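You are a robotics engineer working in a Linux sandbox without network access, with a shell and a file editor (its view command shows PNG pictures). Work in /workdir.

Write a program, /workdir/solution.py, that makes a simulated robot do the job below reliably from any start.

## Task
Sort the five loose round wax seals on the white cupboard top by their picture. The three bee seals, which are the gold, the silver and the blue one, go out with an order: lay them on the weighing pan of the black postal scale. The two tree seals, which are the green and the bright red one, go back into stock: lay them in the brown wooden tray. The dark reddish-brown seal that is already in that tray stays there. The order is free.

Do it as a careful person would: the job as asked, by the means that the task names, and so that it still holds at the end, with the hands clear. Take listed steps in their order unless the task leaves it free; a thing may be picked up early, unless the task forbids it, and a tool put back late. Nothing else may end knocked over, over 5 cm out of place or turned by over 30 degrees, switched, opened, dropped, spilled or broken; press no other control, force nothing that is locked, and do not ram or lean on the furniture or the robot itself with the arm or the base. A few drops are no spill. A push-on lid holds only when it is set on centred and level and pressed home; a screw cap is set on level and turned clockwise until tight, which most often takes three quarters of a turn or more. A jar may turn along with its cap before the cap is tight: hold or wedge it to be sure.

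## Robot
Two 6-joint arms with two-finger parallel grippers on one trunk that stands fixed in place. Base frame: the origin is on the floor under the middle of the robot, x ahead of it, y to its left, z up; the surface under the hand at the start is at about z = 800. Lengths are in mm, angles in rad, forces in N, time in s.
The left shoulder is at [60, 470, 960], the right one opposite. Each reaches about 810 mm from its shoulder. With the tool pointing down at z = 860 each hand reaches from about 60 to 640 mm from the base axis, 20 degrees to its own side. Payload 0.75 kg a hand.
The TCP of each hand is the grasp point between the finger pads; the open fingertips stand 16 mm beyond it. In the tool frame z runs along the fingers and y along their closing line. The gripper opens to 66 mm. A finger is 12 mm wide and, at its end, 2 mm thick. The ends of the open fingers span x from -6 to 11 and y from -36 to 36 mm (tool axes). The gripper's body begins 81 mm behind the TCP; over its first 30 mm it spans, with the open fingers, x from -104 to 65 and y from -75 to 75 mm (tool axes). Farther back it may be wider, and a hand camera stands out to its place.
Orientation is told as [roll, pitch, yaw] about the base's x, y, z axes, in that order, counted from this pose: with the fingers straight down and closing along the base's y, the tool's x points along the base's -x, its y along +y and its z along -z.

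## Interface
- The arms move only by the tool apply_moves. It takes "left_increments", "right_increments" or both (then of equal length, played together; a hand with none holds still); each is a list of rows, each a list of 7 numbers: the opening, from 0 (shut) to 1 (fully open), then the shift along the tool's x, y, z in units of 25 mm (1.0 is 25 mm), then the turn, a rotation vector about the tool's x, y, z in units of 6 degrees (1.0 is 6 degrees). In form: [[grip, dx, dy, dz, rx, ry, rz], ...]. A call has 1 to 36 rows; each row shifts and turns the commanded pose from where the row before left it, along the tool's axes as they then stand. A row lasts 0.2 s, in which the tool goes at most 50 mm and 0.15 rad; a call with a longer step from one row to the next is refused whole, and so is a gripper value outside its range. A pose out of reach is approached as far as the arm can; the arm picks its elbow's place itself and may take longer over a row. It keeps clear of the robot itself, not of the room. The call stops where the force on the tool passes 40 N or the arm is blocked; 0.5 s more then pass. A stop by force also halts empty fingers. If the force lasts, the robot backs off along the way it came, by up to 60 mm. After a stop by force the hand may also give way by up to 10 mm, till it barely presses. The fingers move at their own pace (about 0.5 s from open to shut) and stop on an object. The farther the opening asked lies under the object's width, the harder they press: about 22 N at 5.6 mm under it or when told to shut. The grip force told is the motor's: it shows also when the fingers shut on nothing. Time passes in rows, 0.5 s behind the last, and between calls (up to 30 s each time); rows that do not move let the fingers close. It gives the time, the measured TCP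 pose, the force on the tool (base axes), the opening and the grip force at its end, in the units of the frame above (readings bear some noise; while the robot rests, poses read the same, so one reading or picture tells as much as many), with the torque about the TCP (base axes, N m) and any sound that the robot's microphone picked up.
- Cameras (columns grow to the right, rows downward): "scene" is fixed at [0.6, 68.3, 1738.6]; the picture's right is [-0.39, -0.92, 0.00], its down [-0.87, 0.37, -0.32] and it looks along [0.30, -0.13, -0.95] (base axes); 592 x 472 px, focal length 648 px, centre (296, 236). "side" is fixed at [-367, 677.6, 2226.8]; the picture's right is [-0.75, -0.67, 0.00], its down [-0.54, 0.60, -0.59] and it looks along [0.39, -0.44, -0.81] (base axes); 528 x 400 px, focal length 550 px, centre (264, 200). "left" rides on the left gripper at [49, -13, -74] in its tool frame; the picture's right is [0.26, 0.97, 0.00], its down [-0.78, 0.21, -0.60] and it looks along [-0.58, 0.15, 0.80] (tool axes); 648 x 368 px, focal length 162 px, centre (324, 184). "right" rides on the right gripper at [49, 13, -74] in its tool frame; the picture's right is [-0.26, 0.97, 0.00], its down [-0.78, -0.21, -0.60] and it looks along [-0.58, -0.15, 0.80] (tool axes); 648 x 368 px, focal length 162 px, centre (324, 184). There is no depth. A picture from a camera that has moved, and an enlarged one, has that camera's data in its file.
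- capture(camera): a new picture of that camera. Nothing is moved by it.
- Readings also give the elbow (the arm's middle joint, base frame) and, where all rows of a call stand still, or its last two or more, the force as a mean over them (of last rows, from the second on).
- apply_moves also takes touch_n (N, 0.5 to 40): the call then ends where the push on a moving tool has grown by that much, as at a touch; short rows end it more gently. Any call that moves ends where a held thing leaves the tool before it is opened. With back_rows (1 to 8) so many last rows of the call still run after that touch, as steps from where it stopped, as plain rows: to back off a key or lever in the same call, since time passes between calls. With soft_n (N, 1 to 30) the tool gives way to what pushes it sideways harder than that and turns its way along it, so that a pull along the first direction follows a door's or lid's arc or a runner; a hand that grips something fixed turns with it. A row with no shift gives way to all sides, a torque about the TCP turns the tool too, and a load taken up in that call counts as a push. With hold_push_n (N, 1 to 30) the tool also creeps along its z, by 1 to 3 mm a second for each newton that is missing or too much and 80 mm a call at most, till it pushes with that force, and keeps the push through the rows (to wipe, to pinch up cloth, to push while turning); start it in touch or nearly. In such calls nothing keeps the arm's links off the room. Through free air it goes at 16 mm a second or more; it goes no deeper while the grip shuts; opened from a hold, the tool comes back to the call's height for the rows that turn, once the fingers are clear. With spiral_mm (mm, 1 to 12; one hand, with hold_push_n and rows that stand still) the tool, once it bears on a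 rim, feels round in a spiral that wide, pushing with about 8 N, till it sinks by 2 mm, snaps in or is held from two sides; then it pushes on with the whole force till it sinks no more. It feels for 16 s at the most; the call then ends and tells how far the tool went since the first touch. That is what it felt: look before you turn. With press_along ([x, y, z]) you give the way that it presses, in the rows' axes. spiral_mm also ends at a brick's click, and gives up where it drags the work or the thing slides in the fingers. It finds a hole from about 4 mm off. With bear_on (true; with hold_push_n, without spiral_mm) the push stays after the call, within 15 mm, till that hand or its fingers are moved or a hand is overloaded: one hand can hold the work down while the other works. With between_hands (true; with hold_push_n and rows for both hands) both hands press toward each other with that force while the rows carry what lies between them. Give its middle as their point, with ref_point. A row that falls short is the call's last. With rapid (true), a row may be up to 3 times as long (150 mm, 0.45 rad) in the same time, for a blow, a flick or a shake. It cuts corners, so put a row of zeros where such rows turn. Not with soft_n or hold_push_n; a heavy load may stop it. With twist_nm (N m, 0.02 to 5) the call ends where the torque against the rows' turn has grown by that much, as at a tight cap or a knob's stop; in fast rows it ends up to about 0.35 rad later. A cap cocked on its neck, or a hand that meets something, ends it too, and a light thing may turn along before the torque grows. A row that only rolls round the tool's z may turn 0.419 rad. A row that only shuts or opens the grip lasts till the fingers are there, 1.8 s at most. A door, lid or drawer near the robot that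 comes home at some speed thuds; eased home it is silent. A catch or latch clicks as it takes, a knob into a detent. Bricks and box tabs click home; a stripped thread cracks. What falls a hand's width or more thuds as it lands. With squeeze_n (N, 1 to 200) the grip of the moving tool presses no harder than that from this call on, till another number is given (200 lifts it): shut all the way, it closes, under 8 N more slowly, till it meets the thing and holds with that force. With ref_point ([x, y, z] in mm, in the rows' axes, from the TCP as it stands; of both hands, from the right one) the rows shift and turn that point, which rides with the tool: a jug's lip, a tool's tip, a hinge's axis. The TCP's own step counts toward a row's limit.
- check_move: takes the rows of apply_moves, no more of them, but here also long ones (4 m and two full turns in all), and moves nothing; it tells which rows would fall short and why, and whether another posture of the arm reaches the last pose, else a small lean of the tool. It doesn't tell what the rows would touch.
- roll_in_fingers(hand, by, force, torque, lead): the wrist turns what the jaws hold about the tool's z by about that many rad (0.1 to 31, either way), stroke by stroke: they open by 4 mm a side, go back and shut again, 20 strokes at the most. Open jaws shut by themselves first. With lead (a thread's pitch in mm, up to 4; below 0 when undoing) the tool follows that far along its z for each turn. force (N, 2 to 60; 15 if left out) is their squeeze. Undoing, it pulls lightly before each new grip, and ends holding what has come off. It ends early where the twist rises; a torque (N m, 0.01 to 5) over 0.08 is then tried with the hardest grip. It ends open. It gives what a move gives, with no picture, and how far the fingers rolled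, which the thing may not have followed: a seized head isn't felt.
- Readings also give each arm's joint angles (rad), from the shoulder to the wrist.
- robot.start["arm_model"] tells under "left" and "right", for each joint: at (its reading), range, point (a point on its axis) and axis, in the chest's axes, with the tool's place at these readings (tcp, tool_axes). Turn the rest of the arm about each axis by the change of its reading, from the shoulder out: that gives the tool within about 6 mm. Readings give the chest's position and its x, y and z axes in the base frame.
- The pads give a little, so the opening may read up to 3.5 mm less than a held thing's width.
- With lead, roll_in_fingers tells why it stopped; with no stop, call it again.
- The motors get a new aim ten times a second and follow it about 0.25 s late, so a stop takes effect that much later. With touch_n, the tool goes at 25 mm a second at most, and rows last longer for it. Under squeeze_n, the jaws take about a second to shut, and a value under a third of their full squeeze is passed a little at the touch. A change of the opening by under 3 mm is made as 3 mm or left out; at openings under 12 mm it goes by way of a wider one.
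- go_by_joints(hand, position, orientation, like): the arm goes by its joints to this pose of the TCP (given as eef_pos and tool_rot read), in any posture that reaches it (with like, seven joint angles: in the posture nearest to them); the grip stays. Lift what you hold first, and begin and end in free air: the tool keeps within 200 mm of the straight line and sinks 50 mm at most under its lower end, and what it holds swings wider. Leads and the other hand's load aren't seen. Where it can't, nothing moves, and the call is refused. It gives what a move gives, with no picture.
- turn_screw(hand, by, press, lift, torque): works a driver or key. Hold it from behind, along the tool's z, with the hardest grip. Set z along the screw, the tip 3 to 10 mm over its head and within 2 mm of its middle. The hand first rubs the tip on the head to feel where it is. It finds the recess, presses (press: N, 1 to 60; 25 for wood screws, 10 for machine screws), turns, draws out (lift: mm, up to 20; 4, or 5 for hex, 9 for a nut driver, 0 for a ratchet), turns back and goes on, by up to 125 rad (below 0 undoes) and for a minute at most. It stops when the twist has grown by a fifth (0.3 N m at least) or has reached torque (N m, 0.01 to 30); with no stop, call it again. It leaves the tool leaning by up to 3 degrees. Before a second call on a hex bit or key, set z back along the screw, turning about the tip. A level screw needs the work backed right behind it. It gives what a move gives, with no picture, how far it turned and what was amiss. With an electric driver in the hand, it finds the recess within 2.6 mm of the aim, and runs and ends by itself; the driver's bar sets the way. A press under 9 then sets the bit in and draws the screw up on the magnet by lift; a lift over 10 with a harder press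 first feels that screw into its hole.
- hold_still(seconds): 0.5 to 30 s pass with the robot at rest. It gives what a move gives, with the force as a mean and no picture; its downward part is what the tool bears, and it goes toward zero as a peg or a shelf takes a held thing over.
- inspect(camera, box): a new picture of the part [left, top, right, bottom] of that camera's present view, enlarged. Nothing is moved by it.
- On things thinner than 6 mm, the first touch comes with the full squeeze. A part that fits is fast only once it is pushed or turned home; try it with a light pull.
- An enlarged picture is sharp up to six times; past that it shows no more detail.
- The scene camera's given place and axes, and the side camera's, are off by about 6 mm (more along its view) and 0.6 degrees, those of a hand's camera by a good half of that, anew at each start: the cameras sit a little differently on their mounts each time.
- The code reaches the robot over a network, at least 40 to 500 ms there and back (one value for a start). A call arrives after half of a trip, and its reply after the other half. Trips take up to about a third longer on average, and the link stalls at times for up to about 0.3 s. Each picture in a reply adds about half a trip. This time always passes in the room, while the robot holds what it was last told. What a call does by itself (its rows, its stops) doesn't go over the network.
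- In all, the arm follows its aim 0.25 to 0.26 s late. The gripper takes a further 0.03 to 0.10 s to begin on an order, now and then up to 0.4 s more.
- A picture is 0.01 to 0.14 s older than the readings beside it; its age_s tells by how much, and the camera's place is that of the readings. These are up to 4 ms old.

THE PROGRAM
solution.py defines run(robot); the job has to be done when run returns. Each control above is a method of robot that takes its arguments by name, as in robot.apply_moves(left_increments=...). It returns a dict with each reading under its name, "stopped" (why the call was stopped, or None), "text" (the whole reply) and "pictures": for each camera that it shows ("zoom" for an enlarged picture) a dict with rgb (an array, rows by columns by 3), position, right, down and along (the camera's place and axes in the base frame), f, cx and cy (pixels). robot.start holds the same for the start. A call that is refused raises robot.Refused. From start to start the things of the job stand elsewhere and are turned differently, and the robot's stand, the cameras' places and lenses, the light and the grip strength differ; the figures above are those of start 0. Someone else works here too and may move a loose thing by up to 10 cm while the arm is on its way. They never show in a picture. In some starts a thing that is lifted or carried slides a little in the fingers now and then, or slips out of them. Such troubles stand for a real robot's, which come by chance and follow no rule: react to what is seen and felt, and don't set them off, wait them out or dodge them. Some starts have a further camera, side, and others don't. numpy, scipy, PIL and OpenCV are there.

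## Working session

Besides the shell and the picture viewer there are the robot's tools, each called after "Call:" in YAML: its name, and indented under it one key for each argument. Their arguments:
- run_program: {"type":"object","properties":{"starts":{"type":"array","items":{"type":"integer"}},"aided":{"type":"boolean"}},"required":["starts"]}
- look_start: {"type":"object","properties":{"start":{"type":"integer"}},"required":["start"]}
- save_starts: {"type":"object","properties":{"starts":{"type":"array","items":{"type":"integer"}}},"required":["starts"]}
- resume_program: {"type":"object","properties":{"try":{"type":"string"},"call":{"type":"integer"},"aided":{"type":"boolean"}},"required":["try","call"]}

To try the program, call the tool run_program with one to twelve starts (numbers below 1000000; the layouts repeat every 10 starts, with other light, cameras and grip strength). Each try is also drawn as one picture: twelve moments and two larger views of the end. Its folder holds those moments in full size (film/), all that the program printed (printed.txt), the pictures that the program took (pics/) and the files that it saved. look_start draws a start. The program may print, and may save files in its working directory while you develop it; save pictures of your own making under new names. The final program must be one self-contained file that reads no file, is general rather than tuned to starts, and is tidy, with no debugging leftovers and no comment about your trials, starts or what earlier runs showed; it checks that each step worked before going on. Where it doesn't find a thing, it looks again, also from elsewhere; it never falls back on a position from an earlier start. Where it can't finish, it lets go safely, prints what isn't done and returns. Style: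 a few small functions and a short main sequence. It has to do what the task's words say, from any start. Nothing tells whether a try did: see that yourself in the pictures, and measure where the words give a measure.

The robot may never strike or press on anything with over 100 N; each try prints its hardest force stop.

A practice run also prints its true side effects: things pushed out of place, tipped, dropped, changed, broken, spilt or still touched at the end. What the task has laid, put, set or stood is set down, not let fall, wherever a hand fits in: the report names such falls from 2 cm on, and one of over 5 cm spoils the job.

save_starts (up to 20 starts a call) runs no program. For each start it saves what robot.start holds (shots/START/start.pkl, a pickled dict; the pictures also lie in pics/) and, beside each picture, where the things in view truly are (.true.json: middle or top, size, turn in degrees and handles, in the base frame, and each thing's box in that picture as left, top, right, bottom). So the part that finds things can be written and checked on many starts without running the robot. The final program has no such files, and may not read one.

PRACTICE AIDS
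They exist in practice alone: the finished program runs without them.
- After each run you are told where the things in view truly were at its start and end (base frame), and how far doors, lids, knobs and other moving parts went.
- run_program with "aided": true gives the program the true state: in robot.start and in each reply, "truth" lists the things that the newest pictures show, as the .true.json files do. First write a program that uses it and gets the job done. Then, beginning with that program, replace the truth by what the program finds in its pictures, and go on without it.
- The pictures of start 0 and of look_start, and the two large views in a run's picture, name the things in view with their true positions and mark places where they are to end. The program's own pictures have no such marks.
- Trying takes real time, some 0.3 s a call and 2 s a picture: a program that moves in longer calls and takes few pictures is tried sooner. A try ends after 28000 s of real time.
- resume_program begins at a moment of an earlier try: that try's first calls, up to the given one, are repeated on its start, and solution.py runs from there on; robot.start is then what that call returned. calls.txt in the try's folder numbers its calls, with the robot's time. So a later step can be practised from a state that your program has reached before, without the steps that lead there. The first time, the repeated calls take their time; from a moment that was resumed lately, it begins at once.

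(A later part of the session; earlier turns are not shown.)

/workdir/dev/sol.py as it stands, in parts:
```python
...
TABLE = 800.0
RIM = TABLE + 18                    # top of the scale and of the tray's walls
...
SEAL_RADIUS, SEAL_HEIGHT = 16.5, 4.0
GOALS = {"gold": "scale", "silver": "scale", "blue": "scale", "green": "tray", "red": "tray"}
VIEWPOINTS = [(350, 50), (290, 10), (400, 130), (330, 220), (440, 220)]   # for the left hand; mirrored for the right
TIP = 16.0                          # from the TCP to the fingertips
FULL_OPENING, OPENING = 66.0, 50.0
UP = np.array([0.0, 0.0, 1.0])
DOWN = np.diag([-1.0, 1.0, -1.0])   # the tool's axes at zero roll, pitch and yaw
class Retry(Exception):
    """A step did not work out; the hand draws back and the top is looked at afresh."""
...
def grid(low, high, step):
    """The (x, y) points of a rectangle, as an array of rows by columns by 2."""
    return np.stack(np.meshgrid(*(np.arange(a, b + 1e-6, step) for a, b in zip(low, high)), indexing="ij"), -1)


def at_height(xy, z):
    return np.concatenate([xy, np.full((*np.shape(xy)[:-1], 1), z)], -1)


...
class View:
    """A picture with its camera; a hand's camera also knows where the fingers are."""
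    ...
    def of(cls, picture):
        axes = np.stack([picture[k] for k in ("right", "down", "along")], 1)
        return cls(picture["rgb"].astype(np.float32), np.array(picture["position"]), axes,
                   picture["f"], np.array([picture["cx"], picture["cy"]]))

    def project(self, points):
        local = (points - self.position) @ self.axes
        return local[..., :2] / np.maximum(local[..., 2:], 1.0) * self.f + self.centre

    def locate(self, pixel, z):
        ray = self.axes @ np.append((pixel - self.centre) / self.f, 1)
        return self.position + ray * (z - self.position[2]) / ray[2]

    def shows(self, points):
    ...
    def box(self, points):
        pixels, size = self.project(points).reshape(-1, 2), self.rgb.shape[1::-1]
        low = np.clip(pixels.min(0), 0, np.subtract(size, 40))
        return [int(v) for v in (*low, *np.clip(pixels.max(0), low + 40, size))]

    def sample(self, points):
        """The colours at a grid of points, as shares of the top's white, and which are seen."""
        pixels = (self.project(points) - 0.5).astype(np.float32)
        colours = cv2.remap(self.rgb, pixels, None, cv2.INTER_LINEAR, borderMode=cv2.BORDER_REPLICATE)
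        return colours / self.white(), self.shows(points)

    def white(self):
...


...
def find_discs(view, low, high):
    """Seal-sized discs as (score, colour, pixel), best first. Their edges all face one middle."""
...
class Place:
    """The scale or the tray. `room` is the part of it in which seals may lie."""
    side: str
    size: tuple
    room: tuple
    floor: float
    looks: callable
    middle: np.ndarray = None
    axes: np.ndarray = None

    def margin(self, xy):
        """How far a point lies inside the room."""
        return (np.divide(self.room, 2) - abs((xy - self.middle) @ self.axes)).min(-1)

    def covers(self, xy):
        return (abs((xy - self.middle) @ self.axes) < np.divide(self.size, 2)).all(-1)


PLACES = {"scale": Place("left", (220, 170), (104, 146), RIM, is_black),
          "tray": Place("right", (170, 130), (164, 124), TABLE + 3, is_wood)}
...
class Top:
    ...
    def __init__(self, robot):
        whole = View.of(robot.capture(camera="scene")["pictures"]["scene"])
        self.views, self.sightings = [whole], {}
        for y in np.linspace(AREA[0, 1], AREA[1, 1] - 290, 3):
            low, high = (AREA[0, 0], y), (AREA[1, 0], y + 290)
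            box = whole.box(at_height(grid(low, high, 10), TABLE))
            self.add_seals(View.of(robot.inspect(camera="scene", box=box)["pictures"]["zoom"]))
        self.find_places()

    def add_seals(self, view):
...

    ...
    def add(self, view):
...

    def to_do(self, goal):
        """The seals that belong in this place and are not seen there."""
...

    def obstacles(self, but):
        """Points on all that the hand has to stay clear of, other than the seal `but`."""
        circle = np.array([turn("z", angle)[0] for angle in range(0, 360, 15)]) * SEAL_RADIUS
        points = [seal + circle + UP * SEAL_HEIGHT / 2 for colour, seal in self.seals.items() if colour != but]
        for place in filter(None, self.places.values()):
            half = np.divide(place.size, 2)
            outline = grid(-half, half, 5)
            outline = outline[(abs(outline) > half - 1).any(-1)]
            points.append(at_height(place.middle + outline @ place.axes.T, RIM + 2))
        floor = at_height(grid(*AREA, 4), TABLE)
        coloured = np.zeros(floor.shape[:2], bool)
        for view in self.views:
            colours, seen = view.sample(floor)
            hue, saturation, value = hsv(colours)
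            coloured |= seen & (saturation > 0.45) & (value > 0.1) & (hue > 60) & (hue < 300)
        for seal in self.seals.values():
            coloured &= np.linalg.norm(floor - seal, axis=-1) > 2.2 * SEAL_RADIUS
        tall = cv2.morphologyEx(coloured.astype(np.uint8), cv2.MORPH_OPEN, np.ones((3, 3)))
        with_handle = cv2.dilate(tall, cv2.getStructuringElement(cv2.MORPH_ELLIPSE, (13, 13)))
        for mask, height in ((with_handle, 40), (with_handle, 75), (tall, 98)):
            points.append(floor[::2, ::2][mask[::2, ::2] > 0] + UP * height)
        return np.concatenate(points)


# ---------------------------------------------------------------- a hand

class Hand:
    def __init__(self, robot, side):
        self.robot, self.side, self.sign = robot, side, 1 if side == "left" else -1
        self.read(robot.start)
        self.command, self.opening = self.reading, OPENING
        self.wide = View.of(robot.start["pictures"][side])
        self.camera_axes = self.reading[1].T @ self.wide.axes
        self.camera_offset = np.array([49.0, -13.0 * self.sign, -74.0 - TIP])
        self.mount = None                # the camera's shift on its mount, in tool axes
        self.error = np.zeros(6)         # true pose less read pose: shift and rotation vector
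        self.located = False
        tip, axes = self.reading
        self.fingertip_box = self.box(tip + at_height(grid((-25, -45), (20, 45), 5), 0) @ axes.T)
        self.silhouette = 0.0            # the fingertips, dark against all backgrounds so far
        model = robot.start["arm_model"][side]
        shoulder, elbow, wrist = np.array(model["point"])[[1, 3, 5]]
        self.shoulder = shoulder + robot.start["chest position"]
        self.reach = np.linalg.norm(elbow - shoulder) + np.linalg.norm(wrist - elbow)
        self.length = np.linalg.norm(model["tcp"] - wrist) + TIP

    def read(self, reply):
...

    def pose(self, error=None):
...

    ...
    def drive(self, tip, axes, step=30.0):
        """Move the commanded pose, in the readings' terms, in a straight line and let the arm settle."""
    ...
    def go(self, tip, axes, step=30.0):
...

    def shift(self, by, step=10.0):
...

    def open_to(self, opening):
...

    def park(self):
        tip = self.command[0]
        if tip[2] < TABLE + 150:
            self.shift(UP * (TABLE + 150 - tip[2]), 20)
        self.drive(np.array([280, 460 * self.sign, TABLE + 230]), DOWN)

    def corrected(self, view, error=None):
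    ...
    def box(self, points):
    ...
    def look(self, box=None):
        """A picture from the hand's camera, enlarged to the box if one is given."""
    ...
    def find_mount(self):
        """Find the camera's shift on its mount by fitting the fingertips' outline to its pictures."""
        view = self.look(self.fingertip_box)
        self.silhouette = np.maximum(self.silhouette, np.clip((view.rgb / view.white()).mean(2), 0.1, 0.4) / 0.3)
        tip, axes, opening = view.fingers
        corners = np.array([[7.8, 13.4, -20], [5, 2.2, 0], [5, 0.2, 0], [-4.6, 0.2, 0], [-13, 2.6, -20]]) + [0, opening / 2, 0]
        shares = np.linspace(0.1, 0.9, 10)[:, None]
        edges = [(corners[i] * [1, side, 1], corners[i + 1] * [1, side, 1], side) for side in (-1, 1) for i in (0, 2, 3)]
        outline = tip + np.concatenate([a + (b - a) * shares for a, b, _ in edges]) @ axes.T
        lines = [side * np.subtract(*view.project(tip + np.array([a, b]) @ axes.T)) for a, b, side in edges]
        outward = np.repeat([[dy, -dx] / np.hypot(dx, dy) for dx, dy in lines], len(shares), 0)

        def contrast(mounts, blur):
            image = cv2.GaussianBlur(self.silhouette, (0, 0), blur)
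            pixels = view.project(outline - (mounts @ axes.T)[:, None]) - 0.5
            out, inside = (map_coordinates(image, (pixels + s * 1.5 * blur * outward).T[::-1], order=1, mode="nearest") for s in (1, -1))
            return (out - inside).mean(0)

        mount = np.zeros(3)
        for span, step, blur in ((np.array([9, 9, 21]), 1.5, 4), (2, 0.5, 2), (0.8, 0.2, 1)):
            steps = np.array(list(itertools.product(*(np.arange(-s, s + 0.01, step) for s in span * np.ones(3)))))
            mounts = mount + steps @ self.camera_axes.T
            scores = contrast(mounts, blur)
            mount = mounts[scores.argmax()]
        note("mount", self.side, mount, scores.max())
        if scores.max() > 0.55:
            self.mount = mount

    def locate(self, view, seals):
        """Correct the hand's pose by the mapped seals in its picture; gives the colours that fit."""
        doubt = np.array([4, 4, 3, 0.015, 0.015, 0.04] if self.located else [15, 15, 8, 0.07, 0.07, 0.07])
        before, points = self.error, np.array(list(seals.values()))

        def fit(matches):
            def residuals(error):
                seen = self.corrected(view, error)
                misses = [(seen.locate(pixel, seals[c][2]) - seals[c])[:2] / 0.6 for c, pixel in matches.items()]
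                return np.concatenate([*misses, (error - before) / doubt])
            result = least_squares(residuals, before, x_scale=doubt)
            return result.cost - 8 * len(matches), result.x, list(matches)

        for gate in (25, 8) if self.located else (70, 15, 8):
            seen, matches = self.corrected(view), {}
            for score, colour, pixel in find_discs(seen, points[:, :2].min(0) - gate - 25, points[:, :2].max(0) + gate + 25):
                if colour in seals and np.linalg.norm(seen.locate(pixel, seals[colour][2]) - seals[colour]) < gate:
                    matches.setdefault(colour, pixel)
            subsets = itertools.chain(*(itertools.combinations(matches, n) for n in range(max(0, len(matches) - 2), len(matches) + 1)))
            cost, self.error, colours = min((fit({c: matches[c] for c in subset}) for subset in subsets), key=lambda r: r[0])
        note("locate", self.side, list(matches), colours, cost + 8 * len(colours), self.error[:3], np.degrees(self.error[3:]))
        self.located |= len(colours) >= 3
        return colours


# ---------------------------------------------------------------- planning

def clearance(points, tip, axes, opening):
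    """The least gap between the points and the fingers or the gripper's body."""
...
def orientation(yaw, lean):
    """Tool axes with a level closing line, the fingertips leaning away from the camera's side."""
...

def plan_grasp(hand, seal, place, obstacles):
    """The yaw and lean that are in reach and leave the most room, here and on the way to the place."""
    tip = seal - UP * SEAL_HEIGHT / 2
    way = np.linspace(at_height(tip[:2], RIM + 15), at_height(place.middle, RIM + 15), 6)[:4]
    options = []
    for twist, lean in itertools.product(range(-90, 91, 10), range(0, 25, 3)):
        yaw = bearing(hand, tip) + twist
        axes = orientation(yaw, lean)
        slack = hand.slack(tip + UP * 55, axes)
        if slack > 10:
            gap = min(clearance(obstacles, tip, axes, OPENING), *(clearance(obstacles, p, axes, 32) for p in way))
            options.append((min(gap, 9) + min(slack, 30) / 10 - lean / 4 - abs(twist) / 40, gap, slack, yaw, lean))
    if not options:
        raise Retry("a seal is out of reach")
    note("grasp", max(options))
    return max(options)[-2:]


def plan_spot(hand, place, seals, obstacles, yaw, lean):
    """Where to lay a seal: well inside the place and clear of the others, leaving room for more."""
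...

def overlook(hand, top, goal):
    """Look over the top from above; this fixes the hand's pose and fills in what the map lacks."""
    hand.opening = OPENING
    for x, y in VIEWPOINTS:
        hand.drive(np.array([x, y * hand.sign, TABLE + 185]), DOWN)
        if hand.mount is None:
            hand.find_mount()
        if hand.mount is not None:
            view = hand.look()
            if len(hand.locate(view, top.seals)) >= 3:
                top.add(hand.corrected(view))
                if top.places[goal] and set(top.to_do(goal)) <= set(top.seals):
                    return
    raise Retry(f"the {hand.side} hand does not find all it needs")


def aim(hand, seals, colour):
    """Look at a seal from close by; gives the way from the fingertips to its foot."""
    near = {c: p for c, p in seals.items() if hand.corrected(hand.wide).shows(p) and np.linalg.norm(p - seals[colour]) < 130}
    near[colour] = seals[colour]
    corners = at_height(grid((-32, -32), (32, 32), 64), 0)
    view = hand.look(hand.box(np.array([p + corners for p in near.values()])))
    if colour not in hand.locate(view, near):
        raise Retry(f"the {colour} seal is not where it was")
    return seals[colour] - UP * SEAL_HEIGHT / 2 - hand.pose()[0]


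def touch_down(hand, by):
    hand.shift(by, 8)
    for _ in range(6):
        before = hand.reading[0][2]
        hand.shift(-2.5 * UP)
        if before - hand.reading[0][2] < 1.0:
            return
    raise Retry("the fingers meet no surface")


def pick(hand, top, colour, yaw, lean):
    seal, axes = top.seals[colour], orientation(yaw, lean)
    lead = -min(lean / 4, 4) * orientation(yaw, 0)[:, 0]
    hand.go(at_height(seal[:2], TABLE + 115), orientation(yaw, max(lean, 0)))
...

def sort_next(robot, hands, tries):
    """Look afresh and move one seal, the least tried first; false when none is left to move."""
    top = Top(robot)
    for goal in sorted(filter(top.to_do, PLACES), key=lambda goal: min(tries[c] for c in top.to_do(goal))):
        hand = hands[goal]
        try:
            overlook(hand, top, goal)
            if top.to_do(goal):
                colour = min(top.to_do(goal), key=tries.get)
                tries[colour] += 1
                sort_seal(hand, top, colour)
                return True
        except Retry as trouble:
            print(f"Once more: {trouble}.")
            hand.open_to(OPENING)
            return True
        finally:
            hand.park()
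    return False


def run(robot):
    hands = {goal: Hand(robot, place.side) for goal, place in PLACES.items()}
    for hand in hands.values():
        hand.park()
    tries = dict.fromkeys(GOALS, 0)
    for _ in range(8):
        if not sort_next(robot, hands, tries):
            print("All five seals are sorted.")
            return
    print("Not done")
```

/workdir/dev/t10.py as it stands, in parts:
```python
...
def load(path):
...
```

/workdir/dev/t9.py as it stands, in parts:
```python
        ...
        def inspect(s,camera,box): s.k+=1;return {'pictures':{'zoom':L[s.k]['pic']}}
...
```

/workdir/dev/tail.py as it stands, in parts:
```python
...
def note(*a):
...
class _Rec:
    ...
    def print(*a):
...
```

View /tmp/a.png

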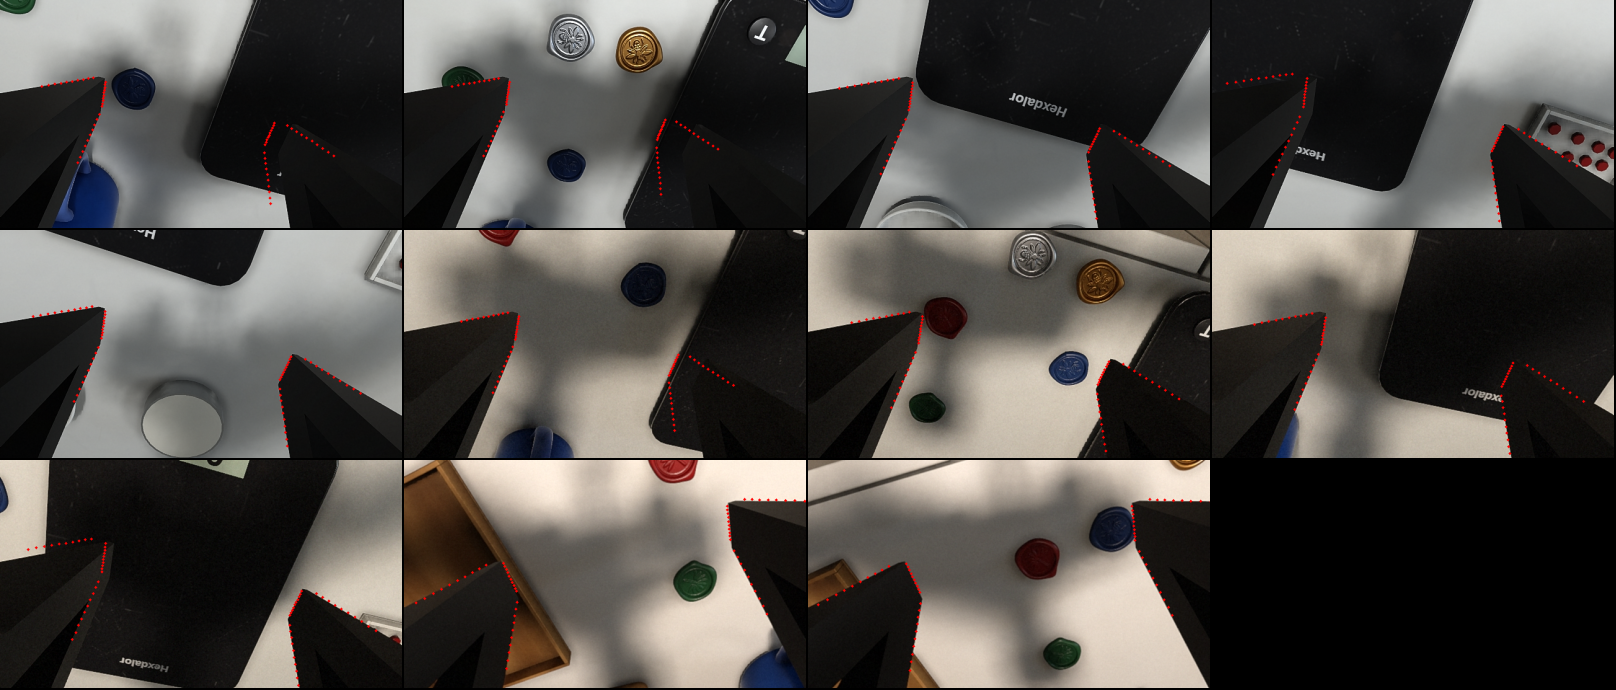

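```bash
cd /workdir && python - <<'E'
s=open('dev/sol.py').read()
def rep(a,b):
    global s
    assert s.count(a)==1,(s.count(a),a)
    s=s.replace(a,b)
def between(a,b,new):
    global s
    i=s.index(a);j=s.index(b,i) if b else len(s)
    s=s[:i]+new+s[j:]

# places: keys of the scale
rep('''    looks: callable
''','''    looks: callable
    keys: tuple = ()                # where a key may be, from the middle
''')
rep('RIM, is_black),','RIM, is_black, tuple(itertools.product((-86, 86), (-55, 55)))),')
rep('''self.add_seals(View.of(robot.inspect(camera="scene", box=box)["pictures"]["zoom"]))
''','''self.tiles.append(View.of(robot.inspect(camera="scene", box=box)["pictures"]["zoom"]))
            self.add_seals(self.tiles[-1])
''')
rep('self.views, self.sightings = [whole], {}','self.views, self.tiles, self.sightings = [whole], [], {}')
rep('''RIM + 2))
''','''RIM + 2))
            points += [at_height(place.middle + place.axes @ key, RIM + 3) + circle for key in place.keys]
''')
rep('''        return np.concatenate(points)
''','''        return np.concatenate(points)

    def grooves(self, seal):
        """Points on long dark lines near a seal, such as the gap between the top and its doors."""
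        floor = at_height(grid(seal[:2] - 60, seal[:2] + 60, 1), TABLE)
        colours, seen = max((tile.sample(floor) for tile in self.tiles), key=lambda sample: sample[1].sum())
        dark = cv2.morphologyEx(colours.mean(2), cv2.MORPH_BLACKHAT, np.ones((7, 1))) > 0.08
        return floor[cv2.morphologyEx((dark & seen).astype(np.uint8), cv2.MORPH_OPEN, np.ones((1, 25))) > 0]
''')

# hand
between('        self.error = np.zeros(6) ','        model = robot','''        self.error = np.zeros(6)         # true pose less read pose: shift and rotation vector
        self.doubt = np.diag([15, 15, 8, 0.07, 0.07, 0.07]) ** 2
        tip, axes = self.reading
        self.fingertip_box = self.box(tip + at_height(grid((-25, -45), (20, 45), 5), 0) @ axes.T)
        self.fingertip_pictures = []
''')
rep('''        self.silhouette = np.maximum(self.silhouette, np.clip((view.rgb / view.white()).mean(2), 0.1, 0.4) / 0.3)
''','''        self.fingertip_pictures.append(np.log(view.rgb.mean(2) + 10))
''')
between('        def contrast(mounts','        mount = np.zeros(3)','''        def contrast(mounts, blur):
            pixels, steps = view.project(outline - (mounts @ axes.T)[:, None]) - 0.5, []
            for picture in self.fingertip_pictures:
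                image = cv2.GaussianBlur(picture, (0, 0), blur)
                out, inside = (map_coordinates(image, (pixels + s * blur * outward).T[::-1], order=1, mode="nearest") for s in (1.5, -1.5))
                steps.append(np.tanh((out - inside) / 0.6))
            return np.max(steps, 0).mean(0)

''')
rep('((np.array([9, 9, 21]), 1.5, 4), (2, 0.5, 2), (0.8, 0.2, 1))','((np.array([12, 12, 27]), 1.5, 4), (2, 0.5, 2), (0.8, 0.2, 1.5))')
rep('scores.max() > 0.55','scores.max() > 0.76')
between('    def locate(self, view, seals)','# ---------------------------------------------------------------- planning','''    def locate(self, seals):
        """Look at mapped seals and correct the hand's pose by them; gives the colours that fit."""
        points = np.array(list(seals.values()))
        before, prior = self.error, self.doubt + np.diag(DRIFT) ** 2
        weights = np.linalg.inv(np.linalg.cholesky(prior))
        gates = (25, 8) if self.is_level() else (70, 15, 8)
        view = self.look(self.box(points[:, None] + at_height(grid((-1, -1), (1, 1), 2).reshape(-1, 2), 0) * (gates[0] + 10)))

        def fit(matches):
            def residuals(error):
                seen = self.corrected(view, error)
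                misses = [(seen.locate(pixel, seals[c][2]) - seals[c])[:2] / 0.7 for c, pixel in matches.items()]
                return np.concatenate([*misses, weights @ (error - before)])
            result = least_squares(residuals, before, x_scale=np.sqrt(prior.diagonal()))
            return result.cost - 8 * len(matches), result.x, np.linalg.inv(result.jac.T @ result.jac), list(matches)

        for gate in gates:
            seen, matches = self.corrected(view), {}
            for score, colour, pixel in find_discs(seen, points[:, :2].min(0) - gate - 25, points[:, :2].max(0) + gate + 25):
                if colour in seals and np.linalg.norm(seen.locate(pixel, seals[colour][2]) - seals[colour]) < gate:
                    matches.setdefault(colour, pixel)
            subsets = itertools.chain(*(itertools.combinations(matches, n) for n in range(max(0, len(matches) - 2), len(matches) + 1)))
            cost, self.error, self.doubt, colours = min((fit({c: matches[c] for c in subset}) for subset in subsets), key=lambda r: r[0])
        note("locate", self.side, list(matches), len(colours), cost + 8 * len(colours), self.error[:3], np.degrees(self.error[3:]), "sd", np.sqrt(self.doubt.diagonal()) * [1, 1, 1, 57, 57, 57])
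        return colours

    def is_level(self):
        """Whether the hand's tilt is known well enough for both fingertips to meet the top."""
        return self.doubt.diagonal()[3:5].max() < np.radians(1.3) ** 2


''')
rep('TIP = 16.0 ','DRIFT = [2.5, 2.5, 1.2, 0.006, 0.006, 0.02]   # of a hand\'s error from one picture to the next\nTIP = 16.0 ')

rep('def plan_grasp(hand, seal, place, obstacles):','def plan_grasp(hand, seal, place, obstacles, grooves):')
rep('''            options.append((min(gap, 9) + min(slack, 30) / 10 - lean / 4 - abs(twist) / 40, gap, slack, yaw, lean))
''','''            on_groove = len(grooves) and clearance(grooves + UP * 3, tip, axes, OPENING) < 2
            options.append((min(gap, 9) + min(slack, 30) / 10 - lean / 4 - abs(twist) / 40 - 4 * on_groove, gap, slack, on_groove, yaw, lean))
''')

between('def overlook','def sort_next','''def overlook(hand, top, goal):
    """Look over the top from above; this fixes the hand's pose and fills in what the map lacks."""
    hand.opening = OPENING
    for x, y in VIEWPOINTS:
        hand.drive(np.array([x, y * hand.sign, TABLE + 185]), DOWN)
        if hand.mount is None:
            hand.find_mount()
        if hand.mount is not None and top.seals and len(hand.locate(top.seals)) >= 3 and hand.is_level():
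            top.add(hand.look())
            if top.places[goal] and set(top.to_do(goal)) <= set(top.seals):
                return
    raise Retry(f"the {hand.side} hand does not find all it needs")


def aim(hand, seals, colour, radius=0):
    """Look at a seal, with its neighbours within the radius; gives the way from the fingertips to its foot."""
    view = hand.corrected(hand.wide)
    near = {c: p for c, p in seals.items() if c == colour or view.shows(p) and np.linalg.norm(p - seals[colour]) < radius}
    if colour not in hand.locate(near):
        raise Retry(f"the {colour} seal is not where it was")
    return seals[colour] - UP * SEAL_HEIGHT / 2 - hand.pose()[0]


def touch_down(hand, floor):
    """Sink in small steps until the fingertips stand; gives their height over the expected floor."""
    stalls = 0
    for _ in range(24):
        before = hand.pose()[0][2]
        hand.shift(-2.5 * UP)
        height = hand.pose()[0][2]
        stalls = stalls + 1 if before - height < 1 else 0
        if stalls >= (1 if abs(height - floor) < 2 else 2):
            return height - floor
    raise Retry("the fingers meet no surface")


def pick(hand, seals, colour, yaw, lean):
    seal, axes = seals[colour], orientation(yaw, lean)
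    lead = -min(lean / 4, 4) * orientation(yaw, 0)[:, 0]
    hand.go(at_height(seal[:2], TABLE + 115), axes)
    hand.go(seal + UP * 45, axes)
    aim(hand, seals, colour, 130)
    hand.go(seal + lead + hand.lag() + UP * 18, axes)
    hand.shift(aim(hand, seals, colour) + lead + UP * 3, 8)
    height = touch_down(hand, seal[2] - SEAL_HEIGHT / 2)
    miss = (aim(hand, seals, colour) + lead) @ axes
    note("at touch", height, miss)
    if height > 5 or abs(miss[0]) > 3.5 or abs(miss[1]) > 6:
        raise Retry(f"the fingertips do not stand beside the {colour} seal")
    hand.open_to(0)
    note("gripped", hand.width)
    if not hand.holds():
        raise Retry(f"the {colour} seal is not in the fingers")


def lay(hand, spot, axes):
    tip, now = hand.pose()
    hand.go(at_height(tip[:2], RIM + 30), now, 10)
    hand.go(at_height(spot[:2], RIM + 30), axes, 20)
    hand.go(spot + UP * 3, axes, 10)
    if not hand.holds():
        raise Retry("the seal has slipped out of the fingers")
    hand.shift(spot + UP * 3 - hand.pose()[0], 8)
    let_go(hand, spot[2])


def let_go(hand, floor):
    """Set down what the hand holds, take the push off it and open."""
    note("set down", touch_down(hand, floor))
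    hand.shift(4 * UP)
    hand.open_to(hand.width + 12)


def sort_seal(hand, top, colour):
    note("=====", colour)
    seal, place, obstacles = top.seals[colour], top.places[GOALS[colour]], top.obstacles(but=colour)
    yaw, lean = plan_grasp(hand, seal, place, obstacles, top.grooves(seal))
    spot, axes = plan_spot(hand, place, [p for c, p in top.seals.items() if c != colour], obstacles, yaw, lean)
    pick(hand, top.seals, colour, yaw, lean)
    lay(hand, spot, axes)


''')
rep('''            hand.open_to(OPENING)
            return True''','''            if hand.holds():
                let_go(hand, TABLE)
            return True''')
rep('''    def park(self):
''','''    def lag(self):
        return self.command[0] - self.reading[0]

    def holds(self):
        return self.opening == 0 and self.width > 20

    def park(self):
''')
rep('''        hand.park()
    tries =''','''        hand.park()
        hand.find_mount()
    tries =''')
rep('range(8):\n        if not sort_next','range(12):\n        if not sort_next')
open('dev/sol.py','w').write(s)
E
cat dev/sol.py dev/tail.py > solution.py; python -c "import solution"
```

```text
(no output)
```

Call:
run_program:
  starts: [0,2,7]
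  aided: true

```text
start 0: the program ran to its end; ended at 222 s after 145 calls; force stops 0; side effects: none; picture: runs/007_start0/film.png
truly, at the start (base frame, mm): bee wax seal middle [314.0, 47.0, 802.0], turned -59.0 degrees; postal scale pan top [378.0, 170.0, 818.0], turned -90.0 degrees; bee wax seal middle [320.0, 0.0, 802.0], turned -1.0 degrees; bee wax seal middle [423.0, 23.0, 802.0], turned -167.0 degrees; tree wax seal middle [269.0, -72.0, 802.0], turned 14.0 degrees; wax seal tray top [359.0, -225.0, 803.0], turned 175.0 degrees; tree wax seal middle [378.0, -68.0, 802.0], turned 130.0 degrees; postal scale middle [360.0, 170.0, 809.0], turned -90.0 degrees; wax seal tray middle [359.0, -225.0, 809.0], turned 175.0 degrees; postal scale tare button middle [274.0, 115.0, 819.0], slid to -0.0 (shut 0.0, open 2.0); tree wax seal middle [348.0, -253.0, 805.0], turned 15.0 degrees; wax pellet middle [379.0, 351.0, 805.0], turned -39.0 degrees; wax pellet middle [401.0, 354.0, 805.0], turned 29.0 degrees; wax pellet middle [419.0, 356.0, 805.0], turned 97.0 degrees; mug middle [515.0, -5.0, 847.0], turned 180.0 degrees; wax pellet middle [381.0, 373.0, 805.0], turned -56.0 degrees
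truly, at the end (base frame, mm): bee wax seal middle [385.0, 212.0, 820.0], turned -61.0 degrees; postal scale pan top [378.0, 170.0, 818.0], turned -90.0 degrees; bee wax seal middle [383.0, 129.0, 820.0], turned -2.0 degrees; bee wax seal middle [339.0, 159.0, 820.0], turned -165.0 degrees; tree wax seal middle [317.0, -215.0, 805.0], turned -20.0 degrees; wax seal tray top [358.0, -227.0, 803.0], turned 175.0 degrees; tree wax seal middle [392.0, -223.0, 805.0], turned 131.0 degrees; bee seal die middle [300.0, 460.0, 844.0], turned -90.0 degrees; sponge middle [340.0, -400.0, 816.0]; stone tile middle [310.0, 570.0, 804.0], turned -90.0 degrees; wax pellet middle [383.0, 392.0, 805.0], turned -73.0 degrees; wax pellet middle [381.0, 373.0, 805.0], turned -56.0 degrees; wax pellet middle [397.0, 389.0, 805.0], turned -5.0 degrees; wax warmer switch middle [439.0, 510.0, 822.0], turned to 8.0 degrees (shut 8.0, open -8.0); wax pellet middle [379.0, 351.0, 805.0], turned -39.0 degrees; wax pellet middle [399.0, 374.0, 805.0], turned 12.0 degrees
truly, parts that move: postal scale tare button slides from 0 (shut) to 2 (open) mm: -0 at the start, -0 to -0 on the way, -0 at the end; wax warmer switch turns from 8 (shut) to -8 (open) degrees: 8 at the start, 8 to 8 on the way, 8 at the end; spray bottle trigger turns from 0 (shut) to 20 (open) degrees: -0 at the start, -0 to -0 on the way, -0 at the end; right supply cupboard door turns from 0 (shut) to 108 (open) degrees: 0 at the start, 0 to 0 on the way, 0 at the end
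All five seals are sorted.

start 2: the program ran to its end; ended at 252 s after 183 calls; force stops 0; side effects: none; picture: runs/007_start2/film.png
truly, at the start (base frame, mm): bee wax seal middle [329.0, 99.0, 802.0], turned 27.0 degrees; postal scale pan top [378.0, 220.0, 818.0], turned -90.0 degrees; bee wax seal middle [270.0, 50.0, 802.0], turned 92.0 degrees; bee wax seal middle [364.0, 17.0, 802.0], turned -164.0 degrees; tree wax seal middle [312.0, -52.0, 802.0], turned -176.0 degrees; wax seal tray top [394.0, -177.0, 803.0], turned 105.0 degrees; tree wax seal middle [389.0, -27.0, 802.0], turned -15.0 degrees; wax seal tray middle [394.0, -177.0, 809.0], turned 105.0 degrees; tree wax seal middle [364.0, -176.0, 805.0], turned -55.0 degrees; paste brush middle [510.0, -180.0, 806.0], turned -90.0 degrees; spray bottle trigger middle [580.0, -319.0, 980.0], turned to -0.0 degrees (shut 0.0, open 20.0); sponge middle [340.0, -350.0, 816.0]; mug middle [515.0, 45.0, 847.0], turned 180.0 degrees; postal scale tare button middle [274.0, 165.0, 819.0], slid to -0.0 (shut 0.0, open 2.0); postal scale middle [360.0, 220.0, 809.0], turned -90.0 degrees; spray bottle middle [580.0, -350.0, 912.0], turned -90.0 degrees
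truly, at the end (base frame, mm): bee wax seal middle [344.0, 181.0, 820.0], turned 26.0 degrees; postal scale pan top [378.0, 220.0, 818.0], turned -90.0 degrees; bee wax seal middle [382.0, 227.0, 820.0], turned 93.0 degrees; bee wax seal middle [342.0, 262.0, 820.0], turned -160.0 degrees; tree wax seal middle [406.0, -147.0, 805.0], turned 166.0 degrees; wax seal tray top [391.0, -179.0, 803.0], turned 105.0 degrees; tree wax seal middle [401.0, -202.0, 805.0], turned -64.0 degrees; bee seal die middle [300.0, 510.0, 844.0], turned -90.0 degrees; sponge middle [340.0, -350.0, 816.0]; wax pellet middle [384.0, 457.0, 805.0], turned -90.0 degrees; wax pellet middle [383.0, 442.0, 805.0], turned -73.0 degrees; wax pellet middle [381.0, 423.0, 805.0], turned -56.0 degrees; wax pellet middle [379.0, 401.0, 805.0], turned -39.0 degrees; wax pellet middle [397.0, 454.0, 805.0], turned -22.0 degrees; wax pellet middle [397.0, 439.0, 805.0], turned -5.0 degrees; wax pellet middle [399.0, 424.0, 805.0], turned 12.0 degrees
truly, parts that move: spray bottle trigger turns from 0 (shut) to 20 (open) degrees: -0 at the start, -0 to -0 on the way, -0 at the end; postal scale tare button slides from 0 (shut) to 2 (open) mm: -0 at the start, -0 to -0 on the way, -0 at the end; wax warmer switch turns from 8 (shut) to -8 (open) degrees: 8 at the start, 8 to 8 on the way, 8 at the end; right supply cupboard door turns from 0 (shut) to 108 (open) degrees: 0 at the start, 0 to 0 on the way, 0 at the end
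Once more: the silver seal is not where it was.
Once more: the green seal is not where it was.
All five seals are sorted.

start 7: the program ran to its end; ended at 235 s after 179 calls; force stops 0; side effects: none; picture: runs/007_start7/film.png
truly, at the start (base frame, mm): bee wax seal middle [332.0, 82.0, 802.0], turned 20.0 degrees; postal scale pan top [428.0, 220.0, 818.0], turned -90.0 degrees; bee wax seal middle [371.0, 11.0, 802.0], turned -48.0 degrees; bee wax seal middle [448.0, 69.0, 802.0], turned 16.0 degrees; tree wax seal middle [314.0, -37.0, 802.0], turned 84.0 degrees; wax seal tray top [432.0, -187.0, 803.0], turned 72.0 degrees; tree wax seal middle [392.0, -50.0, 802.0], turned 169.0 degrees; tree wax seal middle [407.0, -170.0, 805.0], turned -88.0 degrees; wax seal tray middle [432.0, -187.0, 809.0], turned 72.0 degrees; postal scale tare button middle [324.0, 165.0, 819.0], slid to -0.0 (shut 0.0, open 2.0); postal scale middle [410.0, 220.0, 809.0], turned -90.0 degrees; sponge middle [390.0, -350.0, 816.0]; paste brush middle [560.0, -180.0, 806.0], turned -90.0 degrees; mug middle [565.0, 45.0, 847.0], turned 180.0 degrees; spray bottle trigger middle [630.0, -319.0, 980.0], turned to -0.0 degrees (shut 0.0, open 20.0); wax pellet middle [451.0, 404.0, 805.0], turned 29.0 degrees
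truly, at the end (base frame, mm): bee wax seal middle [389.0, 174.0, 820.0], turned 19.0 degrees; postal scale pan top [428.0, 220.0, 818.0], turned -90.0 degrees; bee wax seal middle [431.0, 258.0, 820.0], turned -50.0 degrees; bee wax seal middle [434.0, 200.0, 820.0], turned -49.0 degrees; tree wax seal middle [430.0, -237.0, 805.0], turned 138.0 degrees; wax seal tray top [428.0, -185.0, 803.0], turned 72.0 degrees; tree wax seal middle [448.0, -156.0, 805.0], turned 163.0 degrees; bee seal die middle [350.0, 510.0, 844.0], turned -90.0 degrees; sponge middle [390.0, -350.0, 816.0]; wax pellet tray middle [450.0, 430.0, 806.0], turned -90.0 degrees; stone tile middle [360.0, 620.0, 804.0], turned -90.0 degrees; wax warmer switch middle [489.0, 560.0, 822.0], turned to 8.0 degrees (shut 8.0, open -8.0); postal scale middle [410.0, 220.0, 809.0], turned -90.0 degrees; melting spoon middle [550.0, 618.0, 852.0], turned -90.0 degrees; wax warmer middle [537.0, 603.0, 826.0], turned -90.0 degrees; postal scale tare button middle [324.0, 165.0, 819.0], slid to -0.0 (shut 0.0, open 2.0)
truly, parts that move: postal scale tare button slides from 0 (shut) to 2 (open) mm: -0 at the start, -0 to -0 on the way, -0 at the end; spray bottle trigger turns from 0 (shut) to 20 (open) degrees: -0 at the start, -0 to -0 on the way, -0 at the end; wax warmer switch turns from 8 (shut) to -8 (open) degrees: 8 at the start, 8 to 8 on the way, 8 at the end; right supply cupboard door turns from 0 (shut) to 108 (open) degrees: 0 at the start, 0 to 0 on the way, 0 at the end
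Once more: the green seal is not in the fingers.
All five seals are sorted.
```

```bash
cd /workdir && cat > dev/rep.py <<'E'
import sys,pickle,numpy as np,re
np.set_printoptions(precision=0,suppress=True,linewidth=200)
def moves(L):
    "true displacements of things, with call numbers"
    known={};out=[]
    for i,(n,k,r) in enumerate(L):
        T=r.get('truth') or []
        if not r.get('pictures'): continue
        names={t['name'] for t in T if 'centre' in t}
        for name in names:
            P=[np.array(t['centre']) for t in T if t['name']==name and 'centre' in t]
            K=known.setdefault(name,[])
            for p in P:
                if not any(np.linalg.norm(p-q)<2.5 for q in K):
                    if K and i>7: out.append((i,name,p,[t.get('tilt') for t in T if t['name']==name and 'centre' in t and np.allclose(t['centre'],p)][0]))
                    K.append(p)
    return out
for r in sys.argv[2:]:
    print('=======',r)
    ev=[]
    for l in open(f'runs/{r}/trace.txt'):
        m=re.match(r'\[(\d+)\] (.*)',l)
        if m and re.search(sys.argv[1],m[2]): ev.append((int(m[1]),m[2][:170]))
    if 'TRUE' in sys.argv[1]:
        L=pickle.load(open(f'runs/{r}/log.pkl','rb'))
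        ev+=[(i,f'   TRUE {n} {p} tilt {t}') for i,n,p,t in moves(L) if 'pellet' not in n]
    for i,t in sorted(ev,key=lambda e:e[0]): print(i,t)
E
python dev/rep.py 'TRUE|PRINT|=====|at touch|gripped|set down|mount|^grasp' 007_start2 007_start7; python dev/rep.py 'locate|mount' 007_start0
```

```text
======= 007_start2
2 mount left [-8.3  3.2  6.9] 0.94
4 mount right [-1.6  0.9  1.3] 0.85
13 ===== gold
13 grasp (11.50 13.00 139.54 0 -75.17 0)
23 at touch -0.19 [ 0.6  2.  -0.5]
24 gripped 31.00
31 set down -1.19
36    TRUE bee wax seal [344. 181. 820.] tilt 0
42 ===== silver
42 grasp (11.00 11.00 124.87 False -24.45 0)
51 PRINT Once more: the silver seal is not where it was.
60 ===== blue
60 grasp (12.00 13.00 51.70 0 -57.13 0)
69 at touch 1.06 [-1.1  0.4  0.8]
70 gripped 30.50
77 set down -0.98
82    TRUE bee wax seal [342. 262. 820.] tilt 0
90 ===== green
90 grasp (11.75 13.00 40.80 0 44.09 0)
95 PRINT Once more: the green seal is not where it was.
95    TRUE tree wax seal [479. -49. 802.] tilt 0
104 ===== red
104 grasp (12.00 13.00 102.16 0 59.70 0)
113 at touch 4.60 [ 0.5 -0.9  5.3]
114 gripped 30.60
120 set down 4.28
125    TRUE tree wax seal [ 407. -143.  805.] tilt 0
130    TRUE wax seal tray [ 392. -174.  809.] tilt 0
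131 ===== silver
131 grasp (11.00 11.00 125.66 False -24.45 0)
141 at touch 2.41 [-2.3  0.4  1.8]
142 gripped 31.90
148 set down 0.48
153    TRUE bee wax seal [382. 227. 820.] tilt 0
159 ===== green
159 grasp (9.75 10.83 32.99 False 45.57 9)
168 at touch 4.97 [0.2 0.9 5.6]
169 gripped 30.60
175 set down 7.98
180    TRUE tree wax seal [ 406. -147.  805.] tilt 0
180    TRUE tree wax seal [ 401. -202.  805.] tilt 0
183 PRINT All five seals are sorted.
======= 007_start7
2 mount left [-3.8 -2.9 -0.6] 0.98
4 mount right [-2.3  0.4 -5. ] 0.87
11 ===== gold
11 grasp (12.00 13.00 122.14 False -54.58 0)
21 at touch 0.09 [-0.2  0.8 -0.5]
22 gripped 30.40
28 set down -0.11
33    TRUE bee wax seal [389. 174. 820.] tilt 0
39 ===== silver
39 grasp (12.00 11.98 40.99 0 -55.65 0)
48 at touch -0.40 [-0.4 -1.2 -0.5]
49 gripped 30.80
55 set down -0.03
60    TRUE bee wax seal [431. 258. 820.] tilt 0
66 ===== blue
66 grasp (9.75 10.93 67.28 0 -45.76 9)
75 at touch 0.64 [ 0.  -0.2  0.5]
76 gripped 30.60
82 set down 0.22
87    TRUE bee wax seal [434. 200. 820.] tilt 0
97 ===== green
97 grasp (11.75 11.55 58.84 0 61.50 0)
106 at touch 0.39 [ 0.4 -0.6  0.6]
107 gripped 0.00
107 PRINT Once more: the green seal is not in the fingers.
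110    TRUE tree wax seal [397. -55. 802.] tilt 0
116 ===== red
116 grasp (10.75 13.00 92.54 False 9.38 0)
128 at touch -2.91 [-0.8 -0.3 -2.5]
129 gripped 30.40
138 set down -4.80
143    TRUE tree wax seal [ 432. -238.  805.] tilt 0
149 ===== green
149 grasp (11.75 9.06 54.28 0 60.75 0)
161 at touch -3.47 [ 1.7 -0.9 -2.6]
162 gripped 30.40
171 set down -4.43
176    TRUE tree wax seal [ 448. -156.  805.] tilt 0
179 PRINT All five seals are sorted.
======= 007_start0
2 mount left [-1.1 -1.  -4.2] 0.92
4 mount right [-2.1  1.8  1.2] 0.79
10 locate left ['blue', 'green', 'gold', 'brown', 'silver'] 5 1.03 [-12.2  -7.9   2.5] [-1.6  2.6  2. ] sd [6.5 1.8 3.1 0.6 2.  0.2]
12 locate left ['blue', 'red', 'gold', 'brown', 'silver'] 5 0.73 [-11.1  -7.3   3.9] [-1.3  3.2  1.9] sd [2.6 1.2 1.8 0.3 0.8 0.2]
16 locate left ['gold', 'silver'] 2 1.22 [-12.2  -4.2   1.9] [-1.5  2.7  2.3] sd [0.9 0.8 1.6 0.5 0.7 0.8]
18 locate left ['gold'] 1 0.08 [-13.1  -3.8   1.8] [-1.5  2.7  2.3] sd [0.8 1.  2.  0.6 0.8 1.4]
22 locate left ['gold'] 1 0.07 [-14.   -3.9   1.7] [-1.5  2.7  2.3] sd [1.  1.2 2.2 0.7 0.8 1.8]
39 locate left ['blue', 'green', 'gold', 'brown', 'silver'] 5 3.01 [-12.   -7.2   1.7] [-1.7  2.4  1.8] sd [1.8 0.9 0.7 0.2 0.5 0.1]
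43 locate left ['green', 'silver'] 2 0.56 [-12.2  -4.6   1.4] [-1.7  2.4  1.8] sd [0.9 0.8 1.2 0.4 0.6 0.5]
45 locate left ['silver'] 1 0.16 [-13.6  -4.3   1.2] [-1.8  2.4  1.9] sd [0.9 0.9 1.6 0.5 0.7 1.3]
49 locate left ['silver'] 1 0.01 [-13.5  -4.    1.2] [-1.8  2.4  1.9] sd [1.  1.  2.  0.6 0.7 1.7]
66 locate left ['green', 'gold', 'blue', 'silver', 'brown'] 5 0.93 [-12.7  -6.8   0.9] [-1.9  2.2  1.8] sd [1.7 1.  0.7 0.2 0.5 0.1]
70 locate left ['blue'] 1 0.19 [-11.6  -5.6   0.8] [-1.9  2.3  1.8] sd [1.  0.8 1.3 0.4 0.6 1.1]
72 locate left ['blue'] 1 0.07 [-11.9  -4.8   0.7] [-1.9  2.2  1.8] sd [1.1 1.  1.7 0.5 0.7 1.6]
76 locate left ['blue'] 1 0.03 [-12.5  -5.    0.6] [-1.9  2.2  1.8] sd [1.3 1.1 2.  0.6 0.8 2. ]
93 locate right ['red', 'green', 'blue', 'silver', 'brown'] 5 0.88 [-13.1  -1.7   0.5] [ 0.1 -1.8 -0.3] sd [4.  1.3 0.5 0.3 1.2 0.1]
97 locate right ['green'] 1 0.38 [-15.2  -3.8   0.4] [ 0.2 -2.2 -0.3] sd [1.3 0.8 1.3 0.4 0.9 1.1]
99 locate right ['green'] 1 0.04 [-15.9  -3.8   0.3] [ 0.2 -2.3 -0.3] sd [1.  0.8 1.7 0.5 1.  1.6]
103 locate right ['green'] 1 0.05 [-16.6  -3.4   0.3] [ 0.2 -2.3 -0.3] sd [1.2 0.9 2.1 0.6 1.  2. ]
120 locate right ['red', 'blue', 'silver', 'green', 'brown'] 5 0.98 [-16.2  -2.3   0.1] [ 0.2 -2.7 -0.3] sd [1.8 1.2 0.5 0.2 0.5 0.1]
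124 locate right ['red'] 1 0.12 [-16.4  -1.    0.1] [ 0.2 -2.7 -0.3] sd [1.  0.8 1.3 0.4 0.6 1.1]
126 locate right ['red'] 1 0.16 [-17.4   0.   -0. ] [ 0.2 -2.8 -0.3] sd [1.1 0.7 1.7 0.5 0.7 1.6]
130 locate right ['red'] 1 0.08 [-18.3   0.4  -0.2] [ 0.2 -2.8 -0.3] sd [1.3 0.7 2.  0.6 0.8 2. ]
```

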